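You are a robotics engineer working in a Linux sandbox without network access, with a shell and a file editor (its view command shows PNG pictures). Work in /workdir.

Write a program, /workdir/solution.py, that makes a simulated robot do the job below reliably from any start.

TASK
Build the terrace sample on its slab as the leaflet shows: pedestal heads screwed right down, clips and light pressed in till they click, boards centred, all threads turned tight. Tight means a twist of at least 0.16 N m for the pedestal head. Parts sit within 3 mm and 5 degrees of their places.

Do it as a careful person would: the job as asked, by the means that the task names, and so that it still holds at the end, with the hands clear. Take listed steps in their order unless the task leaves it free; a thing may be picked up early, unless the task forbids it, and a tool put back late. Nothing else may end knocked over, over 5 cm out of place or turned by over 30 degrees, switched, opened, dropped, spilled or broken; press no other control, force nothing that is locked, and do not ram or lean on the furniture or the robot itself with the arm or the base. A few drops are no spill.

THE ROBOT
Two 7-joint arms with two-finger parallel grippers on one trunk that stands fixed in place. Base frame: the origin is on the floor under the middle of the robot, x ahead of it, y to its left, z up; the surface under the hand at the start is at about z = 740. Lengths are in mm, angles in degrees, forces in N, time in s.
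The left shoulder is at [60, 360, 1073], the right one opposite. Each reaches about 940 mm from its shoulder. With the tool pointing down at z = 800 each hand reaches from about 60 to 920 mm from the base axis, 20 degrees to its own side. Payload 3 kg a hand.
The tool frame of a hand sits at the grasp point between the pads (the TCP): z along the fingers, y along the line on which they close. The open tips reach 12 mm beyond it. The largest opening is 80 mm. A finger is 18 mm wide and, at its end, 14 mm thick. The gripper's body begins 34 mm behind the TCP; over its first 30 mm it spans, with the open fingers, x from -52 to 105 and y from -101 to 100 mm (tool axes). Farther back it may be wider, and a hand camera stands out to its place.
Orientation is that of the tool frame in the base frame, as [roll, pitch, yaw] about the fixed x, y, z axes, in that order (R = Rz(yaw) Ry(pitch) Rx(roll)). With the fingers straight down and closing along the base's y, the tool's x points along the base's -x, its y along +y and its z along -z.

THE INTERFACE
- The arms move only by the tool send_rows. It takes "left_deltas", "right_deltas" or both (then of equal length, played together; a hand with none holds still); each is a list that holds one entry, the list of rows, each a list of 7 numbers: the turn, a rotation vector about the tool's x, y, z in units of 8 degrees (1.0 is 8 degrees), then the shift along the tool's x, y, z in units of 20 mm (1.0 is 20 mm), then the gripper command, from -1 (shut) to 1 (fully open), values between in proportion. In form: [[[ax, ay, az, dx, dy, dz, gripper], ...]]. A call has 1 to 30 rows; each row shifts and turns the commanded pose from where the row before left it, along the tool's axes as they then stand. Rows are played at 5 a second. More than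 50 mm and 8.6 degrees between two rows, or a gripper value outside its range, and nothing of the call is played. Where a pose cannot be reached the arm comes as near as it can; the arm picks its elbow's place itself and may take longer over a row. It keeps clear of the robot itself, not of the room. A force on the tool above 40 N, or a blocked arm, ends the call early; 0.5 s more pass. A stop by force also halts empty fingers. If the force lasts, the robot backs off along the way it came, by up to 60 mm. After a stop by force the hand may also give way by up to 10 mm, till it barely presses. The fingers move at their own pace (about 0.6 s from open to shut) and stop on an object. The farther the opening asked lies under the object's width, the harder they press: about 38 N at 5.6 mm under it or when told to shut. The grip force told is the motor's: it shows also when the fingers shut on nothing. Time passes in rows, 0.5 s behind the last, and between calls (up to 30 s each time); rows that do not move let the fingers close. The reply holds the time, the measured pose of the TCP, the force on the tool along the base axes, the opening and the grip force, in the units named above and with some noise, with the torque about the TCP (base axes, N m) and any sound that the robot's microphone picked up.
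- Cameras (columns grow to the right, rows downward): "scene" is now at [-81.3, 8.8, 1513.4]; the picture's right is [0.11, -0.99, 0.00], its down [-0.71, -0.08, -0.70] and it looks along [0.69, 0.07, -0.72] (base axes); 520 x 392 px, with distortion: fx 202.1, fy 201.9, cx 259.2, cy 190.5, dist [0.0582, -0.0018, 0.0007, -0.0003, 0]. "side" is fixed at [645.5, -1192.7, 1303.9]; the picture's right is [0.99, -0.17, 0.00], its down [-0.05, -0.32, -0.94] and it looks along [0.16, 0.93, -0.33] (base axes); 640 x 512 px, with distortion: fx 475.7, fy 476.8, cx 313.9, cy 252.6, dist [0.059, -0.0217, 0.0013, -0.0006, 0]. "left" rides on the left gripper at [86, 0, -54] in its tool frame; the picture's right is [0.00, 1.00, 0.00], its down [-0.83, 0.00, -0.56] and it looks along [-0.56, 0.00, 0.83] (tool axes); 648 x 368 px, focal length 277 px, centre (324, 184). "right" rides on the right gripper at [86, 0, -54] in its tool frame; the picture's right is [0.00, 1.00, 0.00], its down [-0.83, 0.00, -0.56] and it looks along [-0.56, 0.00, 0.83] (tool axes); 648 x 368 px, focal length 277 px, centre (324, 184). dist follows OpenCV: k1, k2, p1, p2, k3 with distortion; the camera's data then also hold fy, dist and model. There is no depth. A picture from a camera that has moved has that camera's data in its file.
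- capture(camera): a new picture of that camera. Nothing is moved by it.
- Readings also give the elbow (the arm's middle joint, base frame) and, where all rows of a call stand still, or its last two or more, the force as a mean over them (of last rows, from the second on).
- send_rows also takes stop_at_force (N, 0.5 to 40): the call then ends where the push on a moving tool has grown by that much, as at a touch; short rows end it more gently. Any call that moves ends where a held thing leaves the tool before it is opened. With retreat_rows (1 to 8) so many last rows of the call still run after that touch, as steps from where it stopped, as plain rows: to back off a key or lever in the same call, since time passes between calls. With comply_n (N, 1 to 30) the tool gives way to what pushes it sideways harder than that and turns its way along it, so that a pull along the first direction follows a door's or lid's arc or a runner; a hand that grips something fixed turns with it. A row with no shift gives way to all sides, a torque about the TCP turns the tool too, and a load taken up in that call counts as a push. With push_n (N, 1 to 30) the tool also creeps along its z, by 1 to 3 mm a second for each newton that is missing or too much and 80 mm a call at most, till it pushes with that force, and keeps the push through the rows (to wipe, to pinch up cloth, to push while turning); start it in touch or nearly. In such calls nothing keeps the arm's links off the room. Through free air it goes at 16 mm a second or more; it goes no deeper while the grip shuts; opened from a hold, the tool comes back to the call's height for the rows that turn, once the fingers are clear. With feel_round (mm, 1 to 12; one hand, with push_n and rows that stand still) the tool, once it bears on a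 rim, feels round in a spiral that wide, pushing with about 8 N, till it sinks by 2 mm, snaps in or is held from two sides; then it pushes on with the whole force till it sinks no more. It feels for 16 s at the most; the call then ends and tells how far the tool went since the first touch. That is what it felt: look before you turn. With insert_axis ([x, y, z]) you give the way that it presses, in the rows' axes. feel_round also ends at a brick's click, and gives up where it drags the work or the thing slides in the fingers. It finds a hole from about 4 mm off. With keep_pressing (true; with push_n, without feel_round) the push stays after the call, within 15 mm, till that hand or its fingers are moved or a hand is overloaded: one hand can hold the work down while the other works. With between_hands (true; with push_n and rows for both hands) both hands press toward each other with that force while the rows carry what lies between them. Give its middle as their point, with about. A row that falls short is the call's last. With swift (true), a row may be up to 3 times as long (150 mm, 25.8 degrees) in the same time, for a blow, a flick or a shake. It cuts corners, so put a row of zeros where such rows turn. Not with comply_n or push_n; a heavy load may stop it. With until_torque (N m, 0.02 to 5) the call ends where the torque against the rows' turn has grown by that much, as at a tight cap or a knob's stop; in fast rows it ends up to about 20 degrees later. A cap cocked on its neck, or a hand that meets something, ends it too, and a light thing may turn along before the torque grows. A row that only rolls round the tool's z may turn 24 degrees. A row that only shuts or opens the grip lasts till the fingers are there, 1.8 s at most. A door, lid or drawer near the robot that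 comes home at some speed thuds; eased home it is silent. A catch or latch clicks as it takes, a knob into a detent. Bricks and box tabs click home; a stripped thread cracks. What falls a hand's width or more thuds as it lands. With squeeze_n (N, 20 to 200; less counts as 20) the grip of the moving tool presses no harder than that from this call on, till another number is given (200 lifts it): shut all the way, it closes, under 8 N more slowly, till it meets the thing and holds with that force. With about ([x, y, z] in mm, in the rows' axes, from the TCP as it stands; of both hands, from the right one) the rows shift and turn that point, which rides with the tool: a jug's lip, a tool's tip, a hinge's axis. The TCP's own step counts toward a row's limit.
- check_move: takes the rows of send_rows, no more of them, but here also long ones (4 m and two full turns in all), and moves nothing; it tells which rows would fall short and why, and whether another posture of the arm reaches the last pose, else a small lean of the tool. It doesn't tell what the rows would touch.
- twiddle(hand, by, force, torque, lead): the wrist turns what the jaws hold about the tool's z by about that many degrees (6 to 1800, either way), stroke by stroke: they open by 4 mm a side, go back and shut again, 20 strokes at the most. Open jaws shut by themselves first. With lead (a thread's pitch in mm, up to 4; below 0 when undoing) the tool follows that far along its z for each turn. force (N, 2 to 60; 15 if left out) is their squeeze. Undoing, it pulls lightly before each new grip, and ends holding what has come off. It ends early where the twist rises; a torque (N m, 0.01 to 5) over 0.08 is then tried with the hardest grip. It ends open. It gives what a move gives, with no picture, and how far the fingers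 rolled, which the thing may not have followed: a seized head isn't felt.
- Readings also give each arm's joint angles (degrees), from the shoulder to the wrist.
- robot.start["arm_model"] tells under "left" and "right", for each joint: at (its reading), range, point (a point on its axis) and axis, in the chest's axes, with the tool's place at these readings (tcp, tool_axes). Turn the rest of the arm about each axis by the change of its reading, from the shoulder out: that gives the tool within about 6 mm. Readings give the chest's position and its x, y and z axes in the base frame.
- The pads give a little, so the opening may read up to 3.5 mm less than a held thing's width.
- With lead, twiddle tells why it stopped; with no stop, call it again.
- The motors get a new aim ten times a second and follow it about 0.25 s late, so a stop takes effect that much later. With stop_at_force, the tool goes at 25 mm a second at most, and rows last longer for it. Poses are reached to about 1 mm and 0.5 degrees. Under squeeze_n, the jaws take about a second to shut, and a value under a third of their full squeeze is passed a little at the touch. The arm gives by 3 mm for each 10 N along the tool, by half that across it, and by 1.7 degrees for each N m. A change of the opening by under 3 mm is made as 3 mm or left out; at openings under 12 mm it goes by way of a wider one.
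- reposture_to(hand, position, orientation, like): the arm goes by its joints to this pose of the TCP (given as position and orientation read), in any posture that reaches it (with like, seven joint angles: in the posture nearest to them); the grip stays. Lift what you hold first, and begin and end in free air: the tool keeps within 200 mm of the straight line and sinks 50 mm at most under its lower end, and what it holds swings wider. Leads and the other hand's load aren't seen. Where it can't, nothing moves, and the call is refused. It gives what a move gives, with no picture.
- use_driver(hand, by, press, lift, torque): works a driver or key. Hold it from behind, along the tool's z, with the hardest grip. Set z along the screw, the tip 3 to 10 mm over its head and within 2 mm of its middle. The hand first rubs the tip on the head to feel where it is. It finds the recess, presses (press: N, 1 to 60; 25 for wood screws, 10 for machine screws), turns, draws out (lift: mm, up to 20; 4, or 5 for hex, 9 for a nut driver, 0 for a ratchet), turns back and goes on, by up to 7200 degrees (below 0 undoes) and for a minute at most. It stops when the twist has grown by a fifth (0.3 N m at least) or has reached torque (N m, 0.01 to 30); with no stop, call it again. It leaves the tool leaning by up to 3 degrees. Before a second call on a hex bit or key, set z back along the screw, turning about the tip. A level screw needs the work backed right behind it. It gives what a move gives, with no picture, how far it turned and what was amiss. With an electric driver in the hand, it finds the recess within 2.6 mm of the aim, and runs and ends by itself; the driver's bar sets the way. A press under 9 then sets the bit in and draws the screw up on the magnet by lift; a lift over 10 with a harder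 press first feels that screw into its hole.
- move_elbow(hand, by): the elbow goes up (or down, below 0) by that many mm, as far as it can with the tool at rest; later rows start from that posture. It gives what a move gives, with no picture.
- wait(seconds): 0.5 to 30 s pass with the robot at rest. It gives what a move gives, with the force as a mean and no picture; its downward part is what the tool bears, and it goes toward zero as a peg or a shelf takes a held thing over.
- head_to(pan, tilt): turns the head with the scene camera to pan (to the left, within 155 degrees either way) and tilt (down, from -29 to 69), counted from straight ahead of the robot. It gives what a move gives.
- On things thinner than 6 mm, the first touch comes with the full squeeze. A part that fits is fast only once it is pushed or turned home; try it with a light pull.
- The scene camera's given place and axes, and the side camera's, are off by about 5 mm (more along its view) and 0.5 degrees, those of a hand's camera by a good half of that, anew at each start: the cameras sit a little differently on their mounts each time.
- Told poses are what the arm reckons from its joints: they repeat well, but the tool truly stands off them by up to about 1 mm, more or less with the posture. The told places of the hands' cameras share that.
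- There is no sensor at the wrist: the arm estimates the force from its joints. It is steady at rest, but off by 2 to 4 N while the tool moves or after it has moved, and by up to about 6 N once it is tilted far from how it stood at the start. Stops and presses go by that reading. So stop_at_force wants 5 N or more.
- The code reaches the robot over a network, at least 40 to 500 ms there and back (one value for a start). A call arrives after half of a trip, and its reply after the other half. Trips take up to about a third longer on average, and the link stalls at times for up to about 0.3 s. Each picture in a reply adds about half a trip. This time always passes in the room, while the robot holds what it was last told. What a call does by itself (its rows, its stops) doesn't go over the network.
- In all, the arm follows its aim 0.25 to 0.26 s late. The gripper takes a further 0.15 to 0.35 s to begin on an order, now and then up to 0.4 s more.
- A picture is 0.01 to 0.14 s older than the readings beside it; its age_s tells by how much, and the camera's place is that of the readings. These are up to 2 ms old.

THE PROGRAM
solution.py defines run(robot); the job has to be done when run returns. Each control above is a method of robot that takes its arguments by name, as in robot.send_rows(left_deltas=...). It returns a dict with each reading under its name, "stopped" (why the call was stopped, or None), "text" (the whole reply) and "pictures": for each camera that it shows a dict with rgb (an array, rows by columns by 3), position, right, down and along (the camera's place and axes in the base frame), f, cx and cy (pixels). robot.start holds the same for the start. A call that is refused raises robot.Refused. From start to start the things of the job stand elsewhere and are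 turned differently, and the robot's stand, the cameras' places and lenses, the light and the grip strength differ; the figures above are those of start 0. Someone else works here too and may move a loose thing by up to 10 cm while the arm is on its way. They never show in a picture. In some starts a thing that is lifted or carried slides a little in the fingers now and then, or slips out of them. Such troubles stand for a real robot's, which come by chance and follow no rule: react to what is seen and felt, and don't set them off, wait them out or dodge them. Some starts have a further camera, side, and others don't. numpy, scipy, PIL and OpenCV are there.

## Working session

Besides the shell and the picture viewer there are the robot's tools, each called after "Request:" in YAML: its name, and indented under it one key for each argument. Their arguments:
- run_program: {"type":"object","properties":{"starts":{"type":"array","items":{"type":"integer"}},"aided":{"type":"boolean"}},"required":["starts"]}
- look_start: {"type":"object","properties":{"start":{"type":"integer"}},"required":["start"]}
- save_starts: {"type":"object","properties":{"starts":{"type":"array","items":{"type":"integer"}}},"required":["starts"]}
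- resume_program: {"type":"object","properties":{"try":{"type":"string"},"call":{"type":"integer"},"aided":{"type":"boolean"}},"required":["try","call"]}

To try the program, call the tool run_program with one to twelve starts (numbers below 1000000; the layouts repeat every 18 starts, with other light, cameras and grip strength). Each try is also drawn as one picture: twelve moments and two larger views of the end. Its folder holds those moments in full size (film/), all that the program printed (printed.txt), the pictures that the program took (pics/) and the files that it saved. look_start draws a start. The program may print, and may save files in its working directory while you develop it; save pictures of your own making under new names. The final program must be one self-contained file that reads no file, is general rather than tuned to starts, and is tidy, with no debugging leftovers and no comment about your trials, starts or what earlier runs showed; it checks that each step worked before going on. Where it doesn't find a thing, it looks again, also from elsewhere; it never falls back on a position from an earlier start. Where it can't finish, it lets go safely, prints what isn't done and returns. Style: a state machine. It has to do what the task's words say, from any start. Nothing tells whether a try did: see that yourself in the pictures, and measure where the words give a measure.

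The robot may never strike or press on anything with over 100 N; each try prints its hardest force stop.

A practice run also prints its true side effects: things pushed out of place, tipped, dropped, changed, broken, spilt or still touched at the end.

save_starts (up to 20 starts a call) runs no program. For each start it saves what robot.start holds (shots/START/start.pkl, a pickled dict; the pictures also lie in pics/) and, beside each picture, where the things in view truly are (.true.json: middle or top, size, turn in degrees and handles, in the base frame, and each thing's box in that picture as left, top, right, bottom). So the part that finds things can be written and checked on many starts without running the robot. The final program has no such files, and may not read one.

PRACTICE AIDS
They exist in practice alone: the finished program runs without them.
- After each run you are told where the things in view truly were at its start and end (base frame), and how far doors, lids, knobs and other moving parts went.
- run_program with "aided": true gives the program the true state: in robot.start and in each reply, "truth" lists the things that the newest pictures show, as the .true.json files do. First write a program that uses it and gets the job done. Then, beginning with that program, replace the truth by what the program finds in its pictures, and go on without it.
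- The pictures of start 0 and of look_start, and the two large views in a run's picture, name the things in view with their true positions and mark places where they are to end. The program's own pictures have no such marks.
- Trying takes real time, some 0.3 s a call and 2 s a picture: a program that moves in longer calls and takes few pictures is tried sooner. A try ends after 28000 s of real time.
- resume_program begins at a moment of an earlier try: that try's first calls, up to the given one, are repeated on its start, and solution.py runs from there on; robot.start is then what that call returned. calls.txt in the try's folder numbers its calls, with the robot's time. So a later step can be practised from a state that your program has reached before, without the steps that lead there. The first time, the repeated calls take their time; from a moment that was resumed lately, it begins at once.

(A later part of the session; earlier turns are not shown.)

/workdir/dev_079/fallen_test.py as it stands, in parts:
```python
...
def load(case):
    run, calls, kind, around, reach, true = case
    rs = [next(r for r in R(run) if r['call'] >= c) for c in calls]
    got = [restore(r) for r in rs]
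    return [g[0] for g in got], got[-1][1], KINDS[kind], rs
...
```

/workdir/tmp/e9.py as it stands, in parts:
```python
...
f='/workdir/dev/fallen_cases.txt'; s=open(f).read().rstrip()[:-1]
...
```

```bash
cd /workdir && sed -n 396,420p runs/079_start319/calls.txt | cut -c1-200; ls runs/079_start319/pics | grep -E "^(39|40|41)[0-9]_" | grep png; cat dev/w_log.py; cat dev/build.py
```

```text
396 721.9 s send_rows
397 722.8 s send_rows
398 724.0 s send_rows
399 724.9 s send_rows
400 726.2 s send_rows
401 727.3 s send_rows
402 729.0 s send_rows
403 729.2 s capture
404 732.3 s send_rows
405 732.5 s capture
406 734.8 s send_rows
407 735.7 s send_rows
408 737.2 s send_rows
409 738.4 s send_rows
410 740.0 s send_rows
411 741.5 s send_rows
412 743.1 s wait
413 744.6 s send_rows
414 748.3 s send_rows
415 748.5 s capture
416 751.9 s send_rows
417 752.1 s capture
418 755.5 s send_rows
419 755.7 s capture
420 762.1 s send_rows
403_left.png
406_right.png
413_right.png


# ================= dev wrapper =================
import sys, io, pickle, time, traceback, base64, zlib, os
np.set_printoptions(precision=1, suppress=True, linewidth=220)
KINDS = {k.name: k for k in (SLAB, BORE, *LOOSE_KINDS)}
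TRUE_NAME = {'slab': 'pedestal slab', 'head': 'pedestal head', 'pad': 'joist pad', 'joist': 'aluminium joist', 'clip': 'board clip',
             'board': 'reeded teak', 'drilled board': 'drilled teak', 'light': 'light', 'holder': 'holder'}
DEV = dict(calls=0, truth=[], shots=0, state=None, job=None, rec=[])


class Spy:
    def __init__(self, robot):
        self._r = robot; self.start = robot.start; self.Refused = robot.Refused

    def send_rows(self, **k):
        DEV['calls'] += 1
        job = DEV['job']; key = job.seats.index(job.seat) if job and job.seat else None
        if DEV['state'] == 'CARRY' and DROPS.get(key) and DROPS[key][0] > 1: DROPS[key][0] -= 1
        elif DEV['state'] == 'CARRY' and DROPS.get(key):
            side = next(n for n in k if n.endswith('deltas')); rows = k[side][0]; n = max(2, min(len(rows), round(DROPS[key].pop(0) * len(rows))))
            rows = [row[:6] + [min(1, job.plan.part.kind.opening / 40 - 0.9) if i >= n - 3 else row[6]] for i, row in enumerate(rows[:n])]
            r = self._r.send_rows(**{side: [rows]}); DEV['calls'] += 1
            r = self._r.send_rows(**{side: [[[0, 0, 0, 0, 0, 0, -1]] * 4]}); r['stopped'] = 'practice drop'
            print('    ! practice drop at', r[side[:-6] + 'position']); return r
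        r = self._r.send_rows(**k)
        extra = [l[:110] for l in r['text'].split('\n') if not l.startswith(('left_', 'right_', 'chest', 'head p', 'clock', 'left joints', 'right joints', 'stops so far'))]
        for side in ('left', 'right'):
            if side + '_deltas' in k:
                LOG2.write(f"  {DEV['calls']} {DEV['state']} t{r['clock']} {side[0]} n{len(k[side+'_deltas'][0])} {r[side+'_position']} {r[side+'_orientation']} F{r[side+'_force']} Tz{r[side+'_wrist_torque'][2]} w{r[side+'_width']} J{[round(a) for a in r[side+'_joint angles']]} {extra or ''}\n")
        if extra and not all('asked' in e or 'snap' in e for e in extra): print('    !', DEV['calls'], extra)
        return r

    def wait(self, **k):
        DEV['calls'] += 1
        return self._r.wait(**k)

    def _other(self, name, k):
        DEV['calls'] += 1
        try: r = getattr(self._r, name)(**k)
        except self.Refused as e: print('    !', name, 'refused', str(e)[:150]); raise
        h = k['hand']; print('    ~', DEV['calls'], name, r[h + '_position'], [round(a) for a in r[h + '_joint angles']], r['stopped'] or '')
        return r

    def move_elbow(self, **k): return self._other('move_elbow', k)

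    def reposture_to(self, **k): return self._other('reposture_to', k)

    def capture(self, camera):
        DEV['calls'] += 1
        r = self._r.capture(camera=camera)
        DEV['truth'] = r.get('truth', [])
        job = DEV['job']; pic = dict(r['pictures'][camera]); pic['rgb'] = cv2.imencode('.png', pic['rgb'])[1].tobytes()
        arm = job.arms[camera == 'right']
        DEV['rec'].append(dict(call=DEV['calls'], state=DEV['state'], side=camera, pic=pic, truth=DEV['truth'], mount=arm.mount, width=arm.width, tool=arm.pose,
                               seat=job.seats.index(job.seat) if job.seat else None, table=job.world.table,
                               part=job.world.parts.index(job.plan.part) if job.plan and job.plan.part in job.world.parts else None,
                               parts=[(p.kind.name, p.pose, 'arm' if isinstance(p.bearer, Arm) else 'slab' if p.bearer else None) for p in job.world.parts]))
        return r


def versus(part):
    c = [t for t in DEV['truth'] if TRUE_NAME[part.kind.name] in t['name'] and ('holder' in t['name']) == (part.kind is HOLDER)]
    if not c: return f'{part.kind.name} {part.at} (no truth)'
    s = part.skin; mid = (s.max(0) + s.min(0)) / 2
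    t = min(c, key=lambda t: norm(t['centre'] - mid))
    yaw = f" dyaw {wrap(heading(part.pose[:, 0]) - t['yaw'], 90):.1f}" if part.kind.period else ''
    return f"{part.kind.name} {part.at} err {mid - t['centre']}{yaw} tilt {tilt(part.pose):.1f}/{t['tilt']}"


class Saver(pickle.Pickler):
    def persistent_id(self, o):
        if isinstance(o, Kind): return ('kind', o.name)
        if isinstance(o, Link): return ('link', '')
        if isinstance(o, Shot): return ('none', '')
        if isinstance(o, State): return ('state', o.name)
        if isinstance(o, type) and o.__name__ in ('Arm', 'World', 'Part', 'Seat', 'Plan', 'Hold', 'CrossHold', 'UnderHold', 'CornerHold'): return ('class', o.__name__)


def save_job(job):
    f = io.BytesIO(); Saver(f).dump({k: v for k, v in job.__dict__.items()}); return f.getvalue()


def load_job(job, data):
    class Loader(pickle.Unpickler):
        def persistent_load(self, pid):
            return {'kind': lambda n: KINDS[n], 'link': lambda n: job.link, 'none': lambda n: None, 'state': lambda n: State[n], 'class': lambda n: globals()[n]}[pid[0]](pid[1])
    job.__dict__.update(Loader(io.BytesIO(data)).load())


_fit = fit
def fit(shots, part, others, slack, *a, **k):
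    r = _fit(shots, part, others, slack, *a, **k)
    d = inverse(part.pose) @ r.pose
    LOG2.write(f"      fit {part.kind.name} at {part.at} moved {d[:3, 3]} {rotation_vector(d[:3, :3])} {r.count}/{r.expected}={r.share:.2f} L{r.lengthwise:.2f}\n")
    return r


def run(robot):
    global LOG2
    out = sys.stdout; sys.stdout = open('log.txt', 'w', buffering=1); LOG2 = open('log2.txt', 'w', buffering=1)
    saves = {}
    try:
        state = State.FIND_SLAB
        if RESUME:
            DEV['calls'], name, data = pickle.loads(zlib.decompress(base64.b64decode(RESUME)))
            job = Job.__new__(Job); job.lost = None; job.visits = Counter(); job.link = Link(Spy(robot)); load_job(job, data); job.world.slab_home = job.__dict__.get('slab_home', getattr(job.world, 'slab_home', None)); state = State[DROPS.get('state', name)]
            if DROPS.get('unseat'): job.lost = job.seat.part; job.seat.part = None
        else:
            job = Job(Spy(robot))
        DEV['job'] = job
        while state is not State.DONE:
            DEV['state'] = state.name; c0 = time.process_time()
            saves[DEV['calls'], state.name] = save_job(job)
            if STOP(job, state): break
            LOG2.write(f'{state.name}\n'); n = DEV['calls']; shots = len(DEV['rec'])
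            new = job.step(state)
            line = f"[{n}] t{job.link.reading['clock']:.0f} {state.name}>{new.name} cpu{time.process_time() - c0:.1f}"
            p = job.plan
            if state is State.CHOOSE and p: line += f" seat{job.seats.index(job.seat)} {p.arm.side} {p.part.kind.name} {p.part.at} {p.hold} turn {p.turn} cost {p.cost:.0f} {f'RELAY {p.resting_place[:3, 3]} {tilt(p.resting_place):.0f}' if p.resting_place is not None else ''}"
            elif len(DEV['rec']) > shots:
                if state is State.FIND_FALLEN and job.lost: line += ' ' + versus(job.lost)
                elif p and state not in (State.SEARCH, State.DRAG): line += ' ' + versus(p.part)
                if p and p.arm.load: line += f' inhand {p.part.local[:3, 3]} {rotation_vector((p.part.local @ pose(axes=DOWN))[:3, :3])}'
                if job.world.slab and state is not State.SIGHT: line += ' | ' + versus(job.world.slab)
            if state in (State.LOWER, State.PRESS) and p and p.arm.load: line += f" off {p.part.at - job.goal[:3, 3]} F{p.arm.read('force')}"
            if state is State.GRASP: line += f' w{p.arm.width}'
            if state is State.CALIBRATE: line += ''.join(f' {a.side} {a.mount[:3, 3]} {np.round(rotation_vector(a.mount[:3, :3]) * 10)}' for a in job.arms)
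            if state in (State.SURVEY, State.SEARCH): line += ' ' + ' '.join(f'{q.kind.name}{np.int32(q.at)}' for q in job.world.parts if q.bearer is None)
            if state not in (State.RELEASE,): print(line)
            state = new
    except Exception:
        traceback.print_exc(file=sys.stdout)
    finally:
        sys.stdout.close(); sys.stdout = out; LOG2.close()
        pickle.dump(DEV['rec'], open('shots.pkl', 'wb')); pickle.dump(saves, open('saves.pkl', 'wb'))
        lines = open('log.txt').read().splitlines()
        print(len(lines), 'log lines; last:', lines[-1][:150]); print('\n'.join(l[:120] for l in lines if l[:1].isupper())[:600])


Part.bumps = ()
_groove = World.shows_groove
def _shows(self, shot, board):
    seen = _groove(self, shot, board)
    if DROPS.get('flip', 0) > 0 and not seen and board not in DEV.setdefault('flipped', []):
        DROPS['flip'] -= 1; DEV['flipped'].append(board); print('    ! practice flip'); return True
    job = DEV['job']
    if DROPS.get('lay') and seen and board in DEV.get('flipped', []) and board not in DEV.setdefault('laid', []):
        DEV['laid'].append(board); job.plan.resting_place = job.way_back(); job.lost = board; print('    ! practice lay'); raise Trouble('practice lay')
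    if seen and board not in DEV.setdefault('flipped', []): DEV['flipped'].append(board); DEV.setdefault('laid', []).append(board)
    return seen
World.shows_groove = _shows


_choose, _carry = Job.choose, Job.carry
def _choose2(self):
    if DROPS.get('toss'):
        for seat in self.seats[:8]: seat.part = seat.part or Part(seat.kind, np.eye(4))
    return _choose(self)
def _carry2(self):
    k = self.seats.index(self.seat); arm, part = self.plan.arm, self.plan.part
    if not DROPS.get('toss') or k not in (8, 9): return _carry(self)
    if k in DEV.setdefault('tossed', []):
        state = _carry(self)
        if state is State.LOWER and self.plan.resting_place is None:
            print('    ! over its seat:', versus(part)); self.plan.resting_place = DEV['origin']; self.seat.part = part; DEV['done'] = part
            return _carry(self)
        return state
    DEV['tossed'].append(k); DEV['origin'] = self.vacated[-1][1]
    rng = np.random.default_rng(int(abs(part.at[0]) * 1000) + DROPS['toss'])
    t = rng.uniform(0.15, 0.8); at = (1 - t) * part.at + t * self.goal[:3, 3]; at[2] = self.world.table + 115; at[0] = min(at[0], 800)
    yaw = heading(part.pose[:, 0]); yaw += t * wrap(heading(self.home_tool()[0][:, 0]) - heading(arm.aim[:, 0]))
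    roll = rng.choice((-1, 1)) * rng.uniform(30, 55)
    self.travel(arm, flat(*at, yaw) @ spin('x', roll) @ inverse(part.local))
    arm.load = None; self.lose(part, 'tossed'); arm.grip(80); self.link.call('wait', seconds=1)
    arm.move(shift(z=60) @ arm.aim)
    print('    ! tossed at', at, 'roll', round(roll))
    if not DROPS.get('probe'): return State.FIND_FALLEN
    n = len(DEV['rec']); self.look_round(np.append(at[:2], self.world.table + 12), 310)
    ts = [t for r in DEV['rec'][n:] for t in r['truth'] if t['name'] == 'aluminium joist']
    t = min(ts, key=lambda t: norm(t['centre'][:2] - at[:2])); print('Landed', t['centre'], t['yaw'], t['tilt'])
    self.look_round(np.array(t['centre']), 260); self.seat.part = part; self.lost = None
    return State.CHOOSE
_release = Job.release
def _release2(self):
    state = _release(self)
    if DEV.get('done'): DEV['done'].pass_to(Part(SLAB, np.eye(4))); DEV['done'] = self.lost = None
    return state
Job.choose, Job.carry, Job.release = _choose2, _carry2, _release2
StemHold = UnderHold


_carry3_old = Job.carry
def _carry3(self):
    k = self.seats.index(self.seat); arm, part = self.plan.arm, self.plan.part
    n = DEV.setdefault('tosses', Counter())
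    if not DROPS.get('roll') or k not in (8, 9) or n[k] >= 2 or self.visits[State.TIP_OVER, self.seat] or self.plan.from_below or self.visits[State.TURN_OVER, self.seat]:
        return _carry3_old(self)
    n[k] += 1
    rng = np.random.default_rng(int(abs(part.at[0]) * 1000) + DROPS['roll'])
    t = rng.uniform(0.0, 0.45); at = (1 - t) * part.at + t * self.goal[:3, 3]; at[2] = self.world.table + 125; at[0] = min(at[0], 820)
    yaw = heading(part.pose[:, 0]); yaw += t * wrap(heading(self.home_tool()[0][:, 0]) - heading(arm.aim[:, 0]))
    roll = rng.choice((-1, 1)) * rng.uniform(42, 58)
    self.travel(arm, flat(*at, yaw) @ spin('x', roll) @ inverse(part.local))
    arm.load = None; self.lose(part, 'tossed'); arm.grip(80); self.link.call('wait', seconds=1)
    arm.move(shift(z=60) @ arm.aim)
    print('    ! tossed at', at, 'roll', round(roll))
    return State.FIND_FALLEN
Job.carry = _carry3
import os, sys, glob, pickle, zlib, base64
# build.py final | dev [STOP expression] | resume RUN CALL STATE [STOP expression]
src = ''.join(open(f).read() for f in sorted(glob.glob('/workdir/dev/p[0-9]_*.py')))
mode = sys.argv[1]; out = '/workdir/solution.py'
if mode != 'final':
    resume = None; rest = sys.argv[2:]
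    if mode == 'resume':
        saves = pickle.load(open(f'/workdir/runs/{rest[0]}/saves.pkl', 'rb')); key = int(rest[1]), rest[2]
        resume = base64.b64encode(zlib.compress(pickle.dumps((*key, saves[key])))).decode(); rest = rest[3:]
    src += open('/workdir/dev/w_log.py').read() + f'\nDROPS = {os.environ.get("DROPS", "{}")}\nRESUME = {resume!r}\nSTOP = lambda job, state: {rest[0] if rest else False}\n'
    if mode == 'mock': out = '/workdir/tmp/mock_solution.py'
open(out, 'w').write(src); print(out, len(src.splitlines()), 'lines')
```

```bash
cd /workdir && cat dev/p4_*.py; grep -n "def ceiling" -A22 dev/p5_*.py; grep -n "TABLE_X" dev/p*.py
```

```text
# ---------------------------------------------------------------- arms

WRIST_BEHIND, WRIST_ASIDE = 207.0, 88.0     # the wrist's centre, from the TCP
WRIST_REACH = 713.0                         # how far from the shoulder that centre can be
WRIST_SWING = 145.0                         # how far the last joint may turn either way from the middle of its range
STEEPEST = 52.0                             # how far the tool may lean
WOUND_UP = 65.0                             # how far the upper arm may be turned about itself
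TOUCH = 7.0                                 # N: the force at which a guarded move ends


class Trouble(Exception):
    """Something didn't go as the present step needs it to. The weight tells as how many setbacks it counts."""

    def __init__(self, text, weight=1):
        super().__init__(text)
        self.weight = weight


class Link:
    """The robot, with its newest readings."""

    def __init__(self, robot):
        self.robot, self.reading = robot, robot.start
        self.snaps = 0      # how many clicks were heard

    def call(self, control, **arguments):
        try:
            self.reading = getattr(self.robot, control)(**arguments)
        except self.robot.Refused as refusal:
            raise Trouble(f"{control} was refused: {refusal}")

    def send(self, **arguments):
        self.call("send_rows", **arguments)
        self.snaps += any(line.startswith("heard") and ("snap" in line or "click" in line)
                          for line in self.reading["text"].splitlines())
        return self.reading["stopped"]


class Arm:
    """One arm with its gripper and camera. `aim` is the pose last commanded, `pose` the one measured."""

    def __init__(self, link, side):
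        self.link, self.side = link, side
        start = link.reading
        self.sign = 1 if side == "left" else -1
        self.shoulder = np.add(start["chest position"], start["arm_model"][side]["point"][0])
        self.aim, self.opening = self.pose, self.width
        self.camera_seat = inverse(self.pose) @ Shot(start["pictures"][side]).told
        self.mount = np.eye(4)      # the camera's true place relative to its told one
        self.load = None
        self.free_force = np.zeros(3)       # the force read before the last approach

    def read(self, name):
        return np.array(self.link.reading[f"{self.side}_{name}"], float)

    @property
    def pose(self):
        return pose(self.read("position"), Rotation.from_euler("xyz", self.read("orientation"), degrees=True).as_matrix())

    @property
    def width(self):
        return float(self.read("width"))

    @property
    def holds_load(self):
        return self.load is not None and self.width > (self.load.kind.stem or self.load.kind.width) / 2

    def bearing(self, point):
        return heading(np.asarray(point)[:2] - self.shoulder[:2])

    def middle_yaw(self, point):
        """The tool's yaw at which the last joint stands in the middle of its range."""
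        return self.bearing(point) - 45 * self.sign

    def angles(self, tool):
        """The tool's yaw, counted so that the last joint can follow it, and its lean as a rotation vector."""
        axis = np.cross(-UP, tool[:3, 2])
        lean = unit(axis) * math.degrees(math.atan2(norm(axis), -tool[2, 2]))
        yaw = heading(twist([0, 0, 0, *-lean])[:3, :3] @ tool[:3, 1]) - 90
        middle = self.middle_yaw(tool[:3, 3])
        return middle + wrap(yaw - middle), lean

    def swing(self, tool):
        return self.angles(tool)[0] - self.middle_yaw(tool[:3, 3])

    def spare_reach(self, tool):
        """By how many mm the pose lies within the arm's reach."""
        if abs(self.swing(tool)) > WRIST_SWING:
            return -math.inf
        x, y, z = apply(inverse(tool), self.shoulder)
        return WRIST_REACH - math.hypot(math.hypot(x, y) - WRIST_ASIDE, z + WRIST_BEHIND)

    def line(self, start, goal, step):
        """Poses along the straight way between two poses, a row apart."""
        (yaw, lean), (goal_yaw, goal_lean) = self.angles(start), self.angles(goal)
        way = goal[:3, 3] - start[:3, 3]
        rows = max(1, math.ceil(max(norm(way) / step, (abs(goal_yaw - yaw) + norm(goal_lean - lean)) / 8.4)))
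        return [twist([*(start[:3, 3] + t * way), *(lean + t * (goal_lean - lean))])
                @ pose(axes=turn("z", yaw + t * (goal_yaw - yaw)) @ DOWN) for t in np.arange(1, rows + 1) / rows]

    def rows(self, poses):
        """The rows that lead through these poses; the aim moves on to the last."""
        rows = []
        for goal in poses:
            step = inverse(self.aim) @ goal
            rows.append([*rotation_vector(step[:3, :3]) / 8, *step[:3, 3] / 20, min(1.0, self.opening / 40 - 1)])
            self.aim = goal
        return [np.round(rows, 6).tolist()]

    def play(self, poses, **options):
        """Go through the poses. Tells whether the force or torque named in the options ended the move."""
        for first in range(0, len(poses), 30):
            way = unit((poses[-1] - [self.aim, *poses][-2])[:3, 3])
            stopped = self.link.send(**{f"{self.side}_deltas": self.rows(poses[first:first + 30])}, **options)
            if stopped and "row's line" in stopped:
                self.aim = pose(way * (way @ (self.pose - self.aim)[:3, 3])) @ self.aim
            elif stopped or "out of reach" in self.link.reading["text"]:
                self.aim = self.pose
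            if self.load and not self.holds_load:
                raise Trouble(f"the {self.load.kind.name} left the fingers")
            if stopped and "asked" in stopped:
                return True
            if stopped:
                raise Trouble(f"the {self.side} arm was stopped: {stopped}", weight=4 if "limit" in stopped else 1)
        return False

    def move(self, *goals, step=45.0, rest=0, **options):
        """Go straight from goal to goal, with a pause at each corner."""
        poses = [self.aim]
        for goal in goals:
            if not np.allclose(goal, poses[-1], atol=0.02):
                poses += self.line(poses[-1], goal, step) + [goal]
        return self.play(poses[1:-1] + [goals[-1]] * rest, **options)

    def approach(self, near, goal, step):
        """Go to near, and feel on to the goal, less what the hand lags sideways. Tells whether it met something."""
        for _ in range(3):
            self.move(near, step=25, rest=1)
            lag = (near - self.pose)[:3, 3]
            if norm(lag) < 2.5 and norm(rotation_vector((inverse(self.pose) @ near)[:3, :3])) < 1.2:
                break
            self.aim = self.pose
        else:
            raise Trouble(f"the {self.side} hand doesn't get to its place")
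        self.free_force = self.read("force")
        way = unit((goal - near)[:3, 3])
        aside = pose(0.8 * (lag - way * (lag @ way)))
        return self.play(self.line(aside @ near, aside @ goal, step), stop_at_force=TOUCH)

    def wriggle(self):
        """Lead the load round in a small circle, turning it to and fro, so that it slips off a rim that it stands on."""
        load, aim = self.aim @ self.load.local, shift(z=-1) @ self.aim
        angles = np.radians(np.arange(0, 450, 45))
        self.play([load @ flat(1.5 * math.cos(angle), 1.5 * math.sin(angle), 0, 1.2 * math.cos(angle)) @ inverse(load) @ aim
                   for angle in angles] + [aim])

    def roll(self, degrees, advance=0.0, **options):
        """Turn about the tool's z, and advance along it meanwhile."""
        rows = max(1, math.ceil(abs(degrees) / 22.5))
        return self.play([self.aim @ pose((0, 0, share * advance), turn("z", share * degrees))
                          for share in np.arange(1, rows + 1) / rows], **options)

    def unwind(self):
        """Take the plain posture, with the elbow on top. Where that is refused, the arm stays as it is."""
        plain = [-self.sign * self.bearing(self.aim[:3, 3]), 0, 0, 135, 0, 45, float(self.read("joint angles")[6])]
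        with suppress(Trouble):
            self.link.call("move_elbow", hand=self.side, by=100)
        with suppress(Trouble):
            self.link.call("reposture_to", hand=self.side, position=self.read("position").tolist(),
                           orientation=self.read("orientation").tolist(), like=plain)
        self.aim = self.pose

    def grip(self, opening, squeeze=200):
        self.opening = opening
        self.play([self.aim], squeeze_n=squeeze)

    def shoot(self, picture=None):
        shot = Shot(picture or self.link.robot.capture(camera=self.side)["pictures"][self.side], self.mount)
        fingers = [block(None, xs, ys, -zs) for xs, ys, zs in gripper_boxes(self.width)[FINGER_BOXES]]
        shot.fingers = [(fingers, shot.told @ inverse(self.camera_seat) @ pose(axes=DOWN))]
        return shot

    def view(self, point, distance, axes):
        """The pose from which the camera looks at a point, leaning outward as far as the reach asks for, or None."""
        outward = turn("z", self.bearing(point)) @ (0, -1, 0)
        for lean in range(0, 40, 5):
            leaning_axes = turn(outward, lean) @ axes
            tool = pose(point - leaning_axes @ (CAMERA + distance * SIGHT), leaning_axes)
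            if self.spare_reach(tool) > 0:
                return tool
        return None

    def facing(self, point, yaw=0.0, lean=0.0):
        """Tool axes with the camera on the shoulder's side of the point (or turned by yaw), leaning outward."""
        return turn("z", self.bearing(point)) @ turn("y", -lean) @ turn("z", yaw) @ DOWN
44:    def ceiling(self, start, goal):
45-        """The height of the tallest thing that a hand passes between two points."""
46-        points, way = self.obstacles(), (goal - start)[:2]
47-        along = np.clip((points - start)[:, :2] @ way / max(way @ way, 1e-6), 0, 1)
48-        near = np.linalg.norm((points - start)[:, :2] - along[:, None] * way, axis=1) < 140
49-        return points[near, 2].max(initial=self.table + HEAD.size[2])
50-
51-    def track(self, shot):
52-        """Bring the slab's pose up to date, if possible without the boards, which slide. Tells if it was seen."""
53-        riders = [part for part in self.mounted if part.kind not in (*BOARDS, LIGHT)]
54-        self.slab.pose = shift(z=self.table - self.slab.at[2]) @ self.slab.pose
55-        result = fit([shot], self.slab, self.parts, (4, 4, 0.6, 0, 0, 1.2), 8, riders)
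56-        if not result.good and any(part.kind in BOARDS and isinstance(part.bearer, Arm) for part in self.parts):
57-            result = fit([shot], self.slab, self.parts, (4, 2, 0.6, 0, 0, 1.2), 8, self.mounted)    # little else shows
58-        if not result.good:
59-            for place in spot(shot, SLAB, self.table)[:2]:
60-                before, self.slab.pose = self.slab.pose, place
61-                result = fit([shot], self.slab, self.parts, (6, 6, 0.6, 0, 0, 2), 10, riders)
62-                self.slab.pose = before
63-                if result.good and result.count > 60:
64-                    break
65-            else:
66-                return False
dev/p2_parts.py:128:TABLE_X = (500.0, 950.0)    # the part of the table that the hands can work on
dev/p3_vision.py:284:    return near & (points[..., 0] > TABLE_X[0]) & (points[..., 0] < TABLE_X[1])
dev/p6_job.py:392:                if part.covers(points, 1).any() or part.middle[0] < TABLE_X[0] + 55:
```

```bash
cd /workdir && ls runs/079_start319/pics | grep png | sed -n 60,90p | tr '\n' ' '; python3 - <<'E'
import glob,json,cv2,numpy as np
d='/workdir/runs/079_start319/pics/'
fs=sorted(glob.glob(d+'*.png'),key=lambda f:int(f.split('/')[-1].split('_')[0]))
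caps=[int(l.split()[0]) for l in open('/workdir/runs/079_start319/calls.txt') if 'capture' in l]
print(len(fs),len(caps))
fs=[f for f in fs if not f.split('/')[-1].startswith('000')]
m=dict(zip(caps,fs))
tiles=[]
for c in (403,405,415,417):
    j=json.load(open(m[c][:-3]+'json')); print(c,m[c],j.get('position'),j.get('along'))
    im=cv2.imread(m[c]); cv2.putText(im,str(c),(4,20),0,0.7,(0,255,255),2); tiles.append(im)
cv2.imwrite('/workdir/tmp/v.png',np.vstack([np.hstack(tiles[:2]),np.hstack(tiles[2:])]))
E
grep -h "left the fingers\|left the tool" runs/0{39,41,46,58,65,68,77,79}_*/printed.txt 2>/dev/null | sed 's/[0-9.]\+//g' | cut -c1-70 | sort | uniq -c | sort -rn
```

```text
151_right.png 153_right.png 161_right.png 197_right.png 199_right.png 207_right.png 243_right.png 246_right.png 254_right.png 263_right.png 265_right.png 272_right.png 281_right.png 283_right.png 290_right.png 299_right.png 301_right.png 308_right.png 317_right.png 320_left.png 327_left.png 336_left.png 339_right.png 347_right.png 355_right.png 358_left.png 366_left.png 379_left.png 381_left.png 389_left.png 403_left.png 316 312
403 /workdir/runs/079_start319/pics/451_right.png [661.2, -47.2, 971.1] [0.4929, 0.2599, -0.8304]
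405 /workdir/runs/079_start319/pics/453_right.png [567.7, -205.7, 887.3] [0.3967, 0.3939, -0.8292]
415 /workdir/runs/079_start319/pics/463_right.png [555.2, 30.9, 1003.3] [0.2558, -0.5027, -0.8257]
417 /workdir/runs/079_start319/pics/465_right.png [481.3, -203.9, 1002.9] [0.5012, 0.2559, -0.8267]
      9 CARRY: the pad left the fingers
      5 CARRY: the joist left the fingers
      5 CARRY: the head left the fingers
      4 CARRY: the board left the fingers
      3 GRASP: the joist left the fingers
      3 CARRY: the light left the fingers
      3 CARRY: the drilled board left the fingers
      3 CARRY: the clip left the fingers
      2 GRASP: the left arm was stopped: stopped in row  (left hand): the held
      2 CARRY: the right arm was stopped: stopped in row  (right hand): the he
      2 CARRY: the left arm was stopped: stopped in row  (left hand): the held
      1 RECOVER: the head left the fingers
      1 LOWER: the right arm was stopped: stopped in row  (right hand): the he
      1 LOWER: the pad left the fingers
```

View /workdir/tmp/v.png

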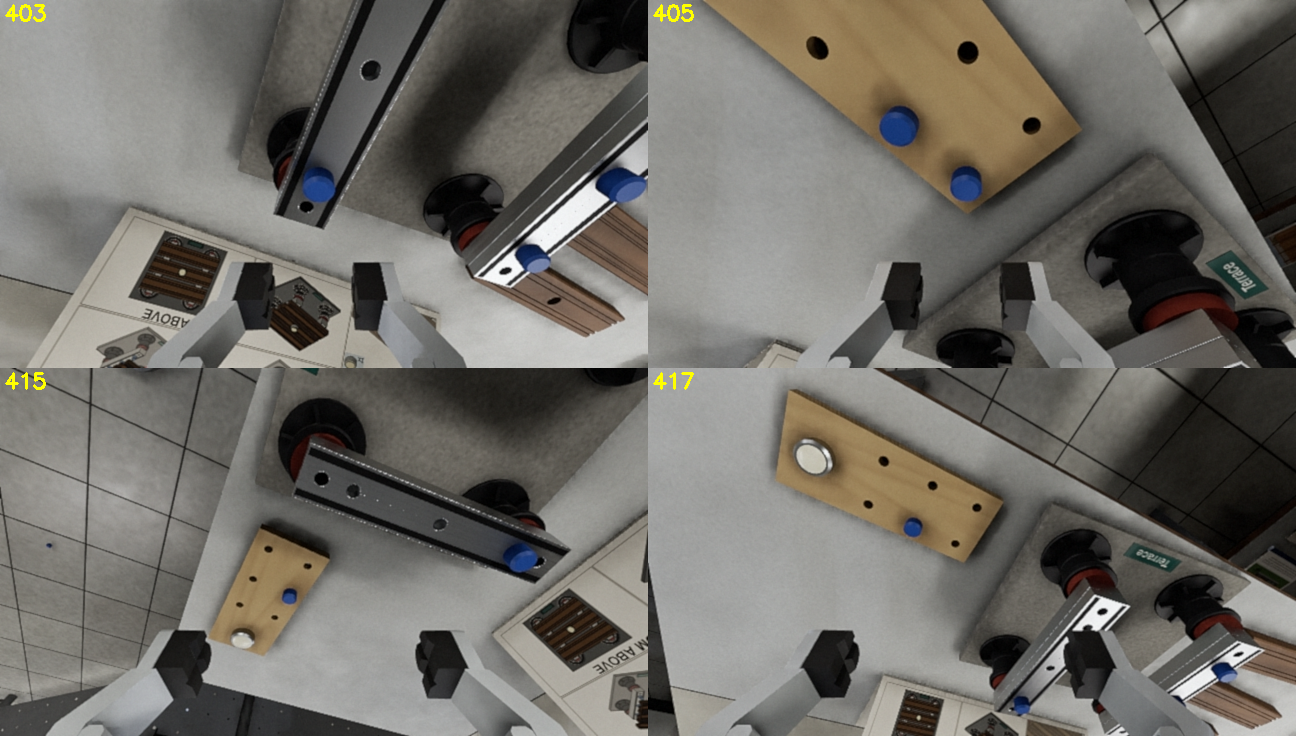

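View /workdir/runs/079_start320/film.png

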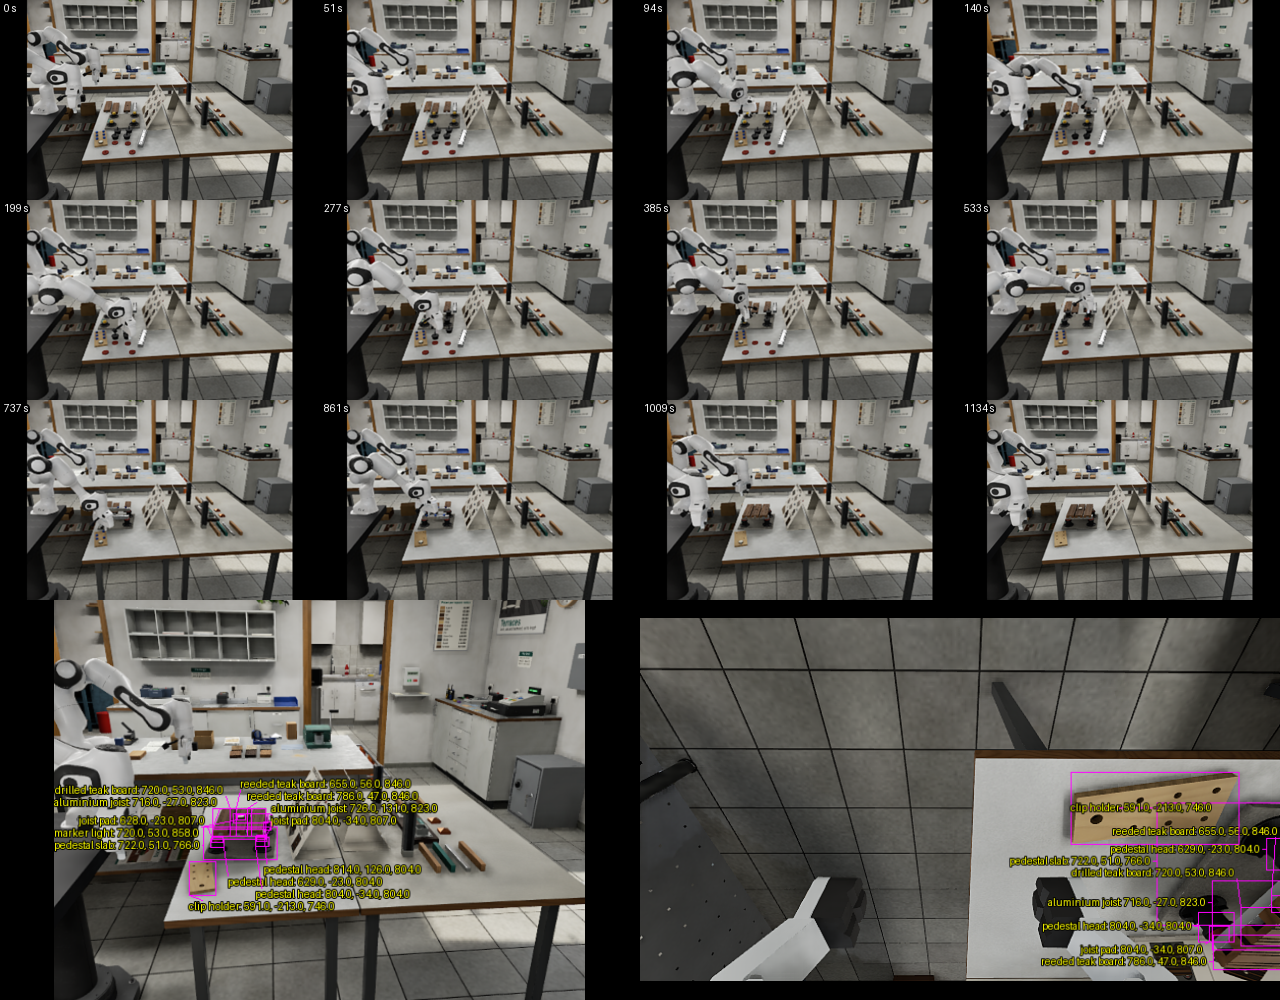

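```bash
cd /workdir && cat runs/079_start320/printed.txt | cut -c1-250; tail -12 runs/079_start320/calls.txt; f=$(ls shots/*/pics/*scene.true.json | head -1); python3 -c "
import json,sys
t=json.load(open('$f'))
print(str(t)[:900])"; grep -n "def leaflet_steps" -A28 dev/p2_parts.py dev/p5_*.py | cut -c1-190
```

```text
PRESS: the right arm was stopped: stopped in row 1 (right hand): the force on the tool passed its limit at 40 N (the readings are from after the stop); the commanded pose is now the measured one
GRASP: the left arm was stopped: stopped in row 4 (left hand): the held thing left the tool; the commanded pose is now the measured one
608 1108.5 s send_rows
609 1111.9 s send_rows
610 1112.1 s capture
611 1115.9 s send_rows
612 1120.0 s send_rows
613 1121.8 s send_rows
614 1123.5 s send_rows
615 1125.3 s send_rows
616 1127.1 s send_rows
617 1130.1 s send_rows
618 1130.3 s capture
619 1133.8 s send_rows
{'time_s': 0.0, 'things': [{'name': 'pedestal slab', 'centre': [715.0, 60.0, 766.0], 'size': [270.0, 270.0, 53.0], 'yaw': -94.0, 'tilt': 0, 'foot_top_z': [740.0, 793.0], 'box': [235, 164, 292, 207]}, {'name': 'joist pad', 'centre': [710.0, -286.0, 744.0], 'size': [42.0, 40.0, 8.0], 'yaw': -82.0, 'tilt': 0, 'foot_top_z': [740.0, 748.0], 'box': [327, 187, 335, 193]}, {'name': 'joist pad', 'centre': [723.0, -404.0, 744.0], 'size': [42.0, 40.0, 8.0], 'yaw': -89.0, 'tilt': 0, 'foot_top_z': [740.0, 748.0], 'box': [350, 187, 359, 193]}, {'name': 'joist pad', 'centre': [784.0, -301.0, 744.0], 'size': [42.0, 40.0, 8.0], 'yaw': -86.0, 'tilt': 0, 'foot_top_z': [740.0, 748.0], 'box': [328, 177, 336, 183]}, {'name': 'joist pad', 'centre': [799.0, -400.0, 744.0], 'size': [42.0, 40.0, 8.0], 'yaw': -116.0, 'tilt': 0, 'foot_top_z': [740.0, 748.0], 'box': [346, 177, 355, 183]}, {'name':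 'aluminium joist',
dev/p2_parts.py:263:def leaflet_steps():
dev/p2_parts.py-264-    """The sample's seats in the leaflet's order. The middle board comes last, as its neighbours hinder the fingers."""
dev/p2_parts.py-265-    heads = [Seat(HEAD, flat(x, y, 37.7)) for x, y in STUDS]
dev/p2_parts.py-266-    pads = [Seat(PAD, shift(z=26.1), head) for head in heads]
dev/p2_parts.py-267-    joists = [Seat(JOIST, flat(0, y, 71.7)) for y in (80, -80)]
dev/p2_parts.py-268-    clips = [Seat(CLIP, shift(x, 0, 24), joist) for joist in joists for x in (66, 0, -66)]
dev/p2_parts.py-269-    boards = [Seat(kind, flat(x, 0, 95.7, 90)) for kind, x in ((BOARD, 66), (BOARD, -66), (DRILLED, 0))]
dev/p2_parts.py-270-    return heads + pads + joists + clips + boards + [Seat(LIGHT, shift(z=20.8), boards[-1])]
```

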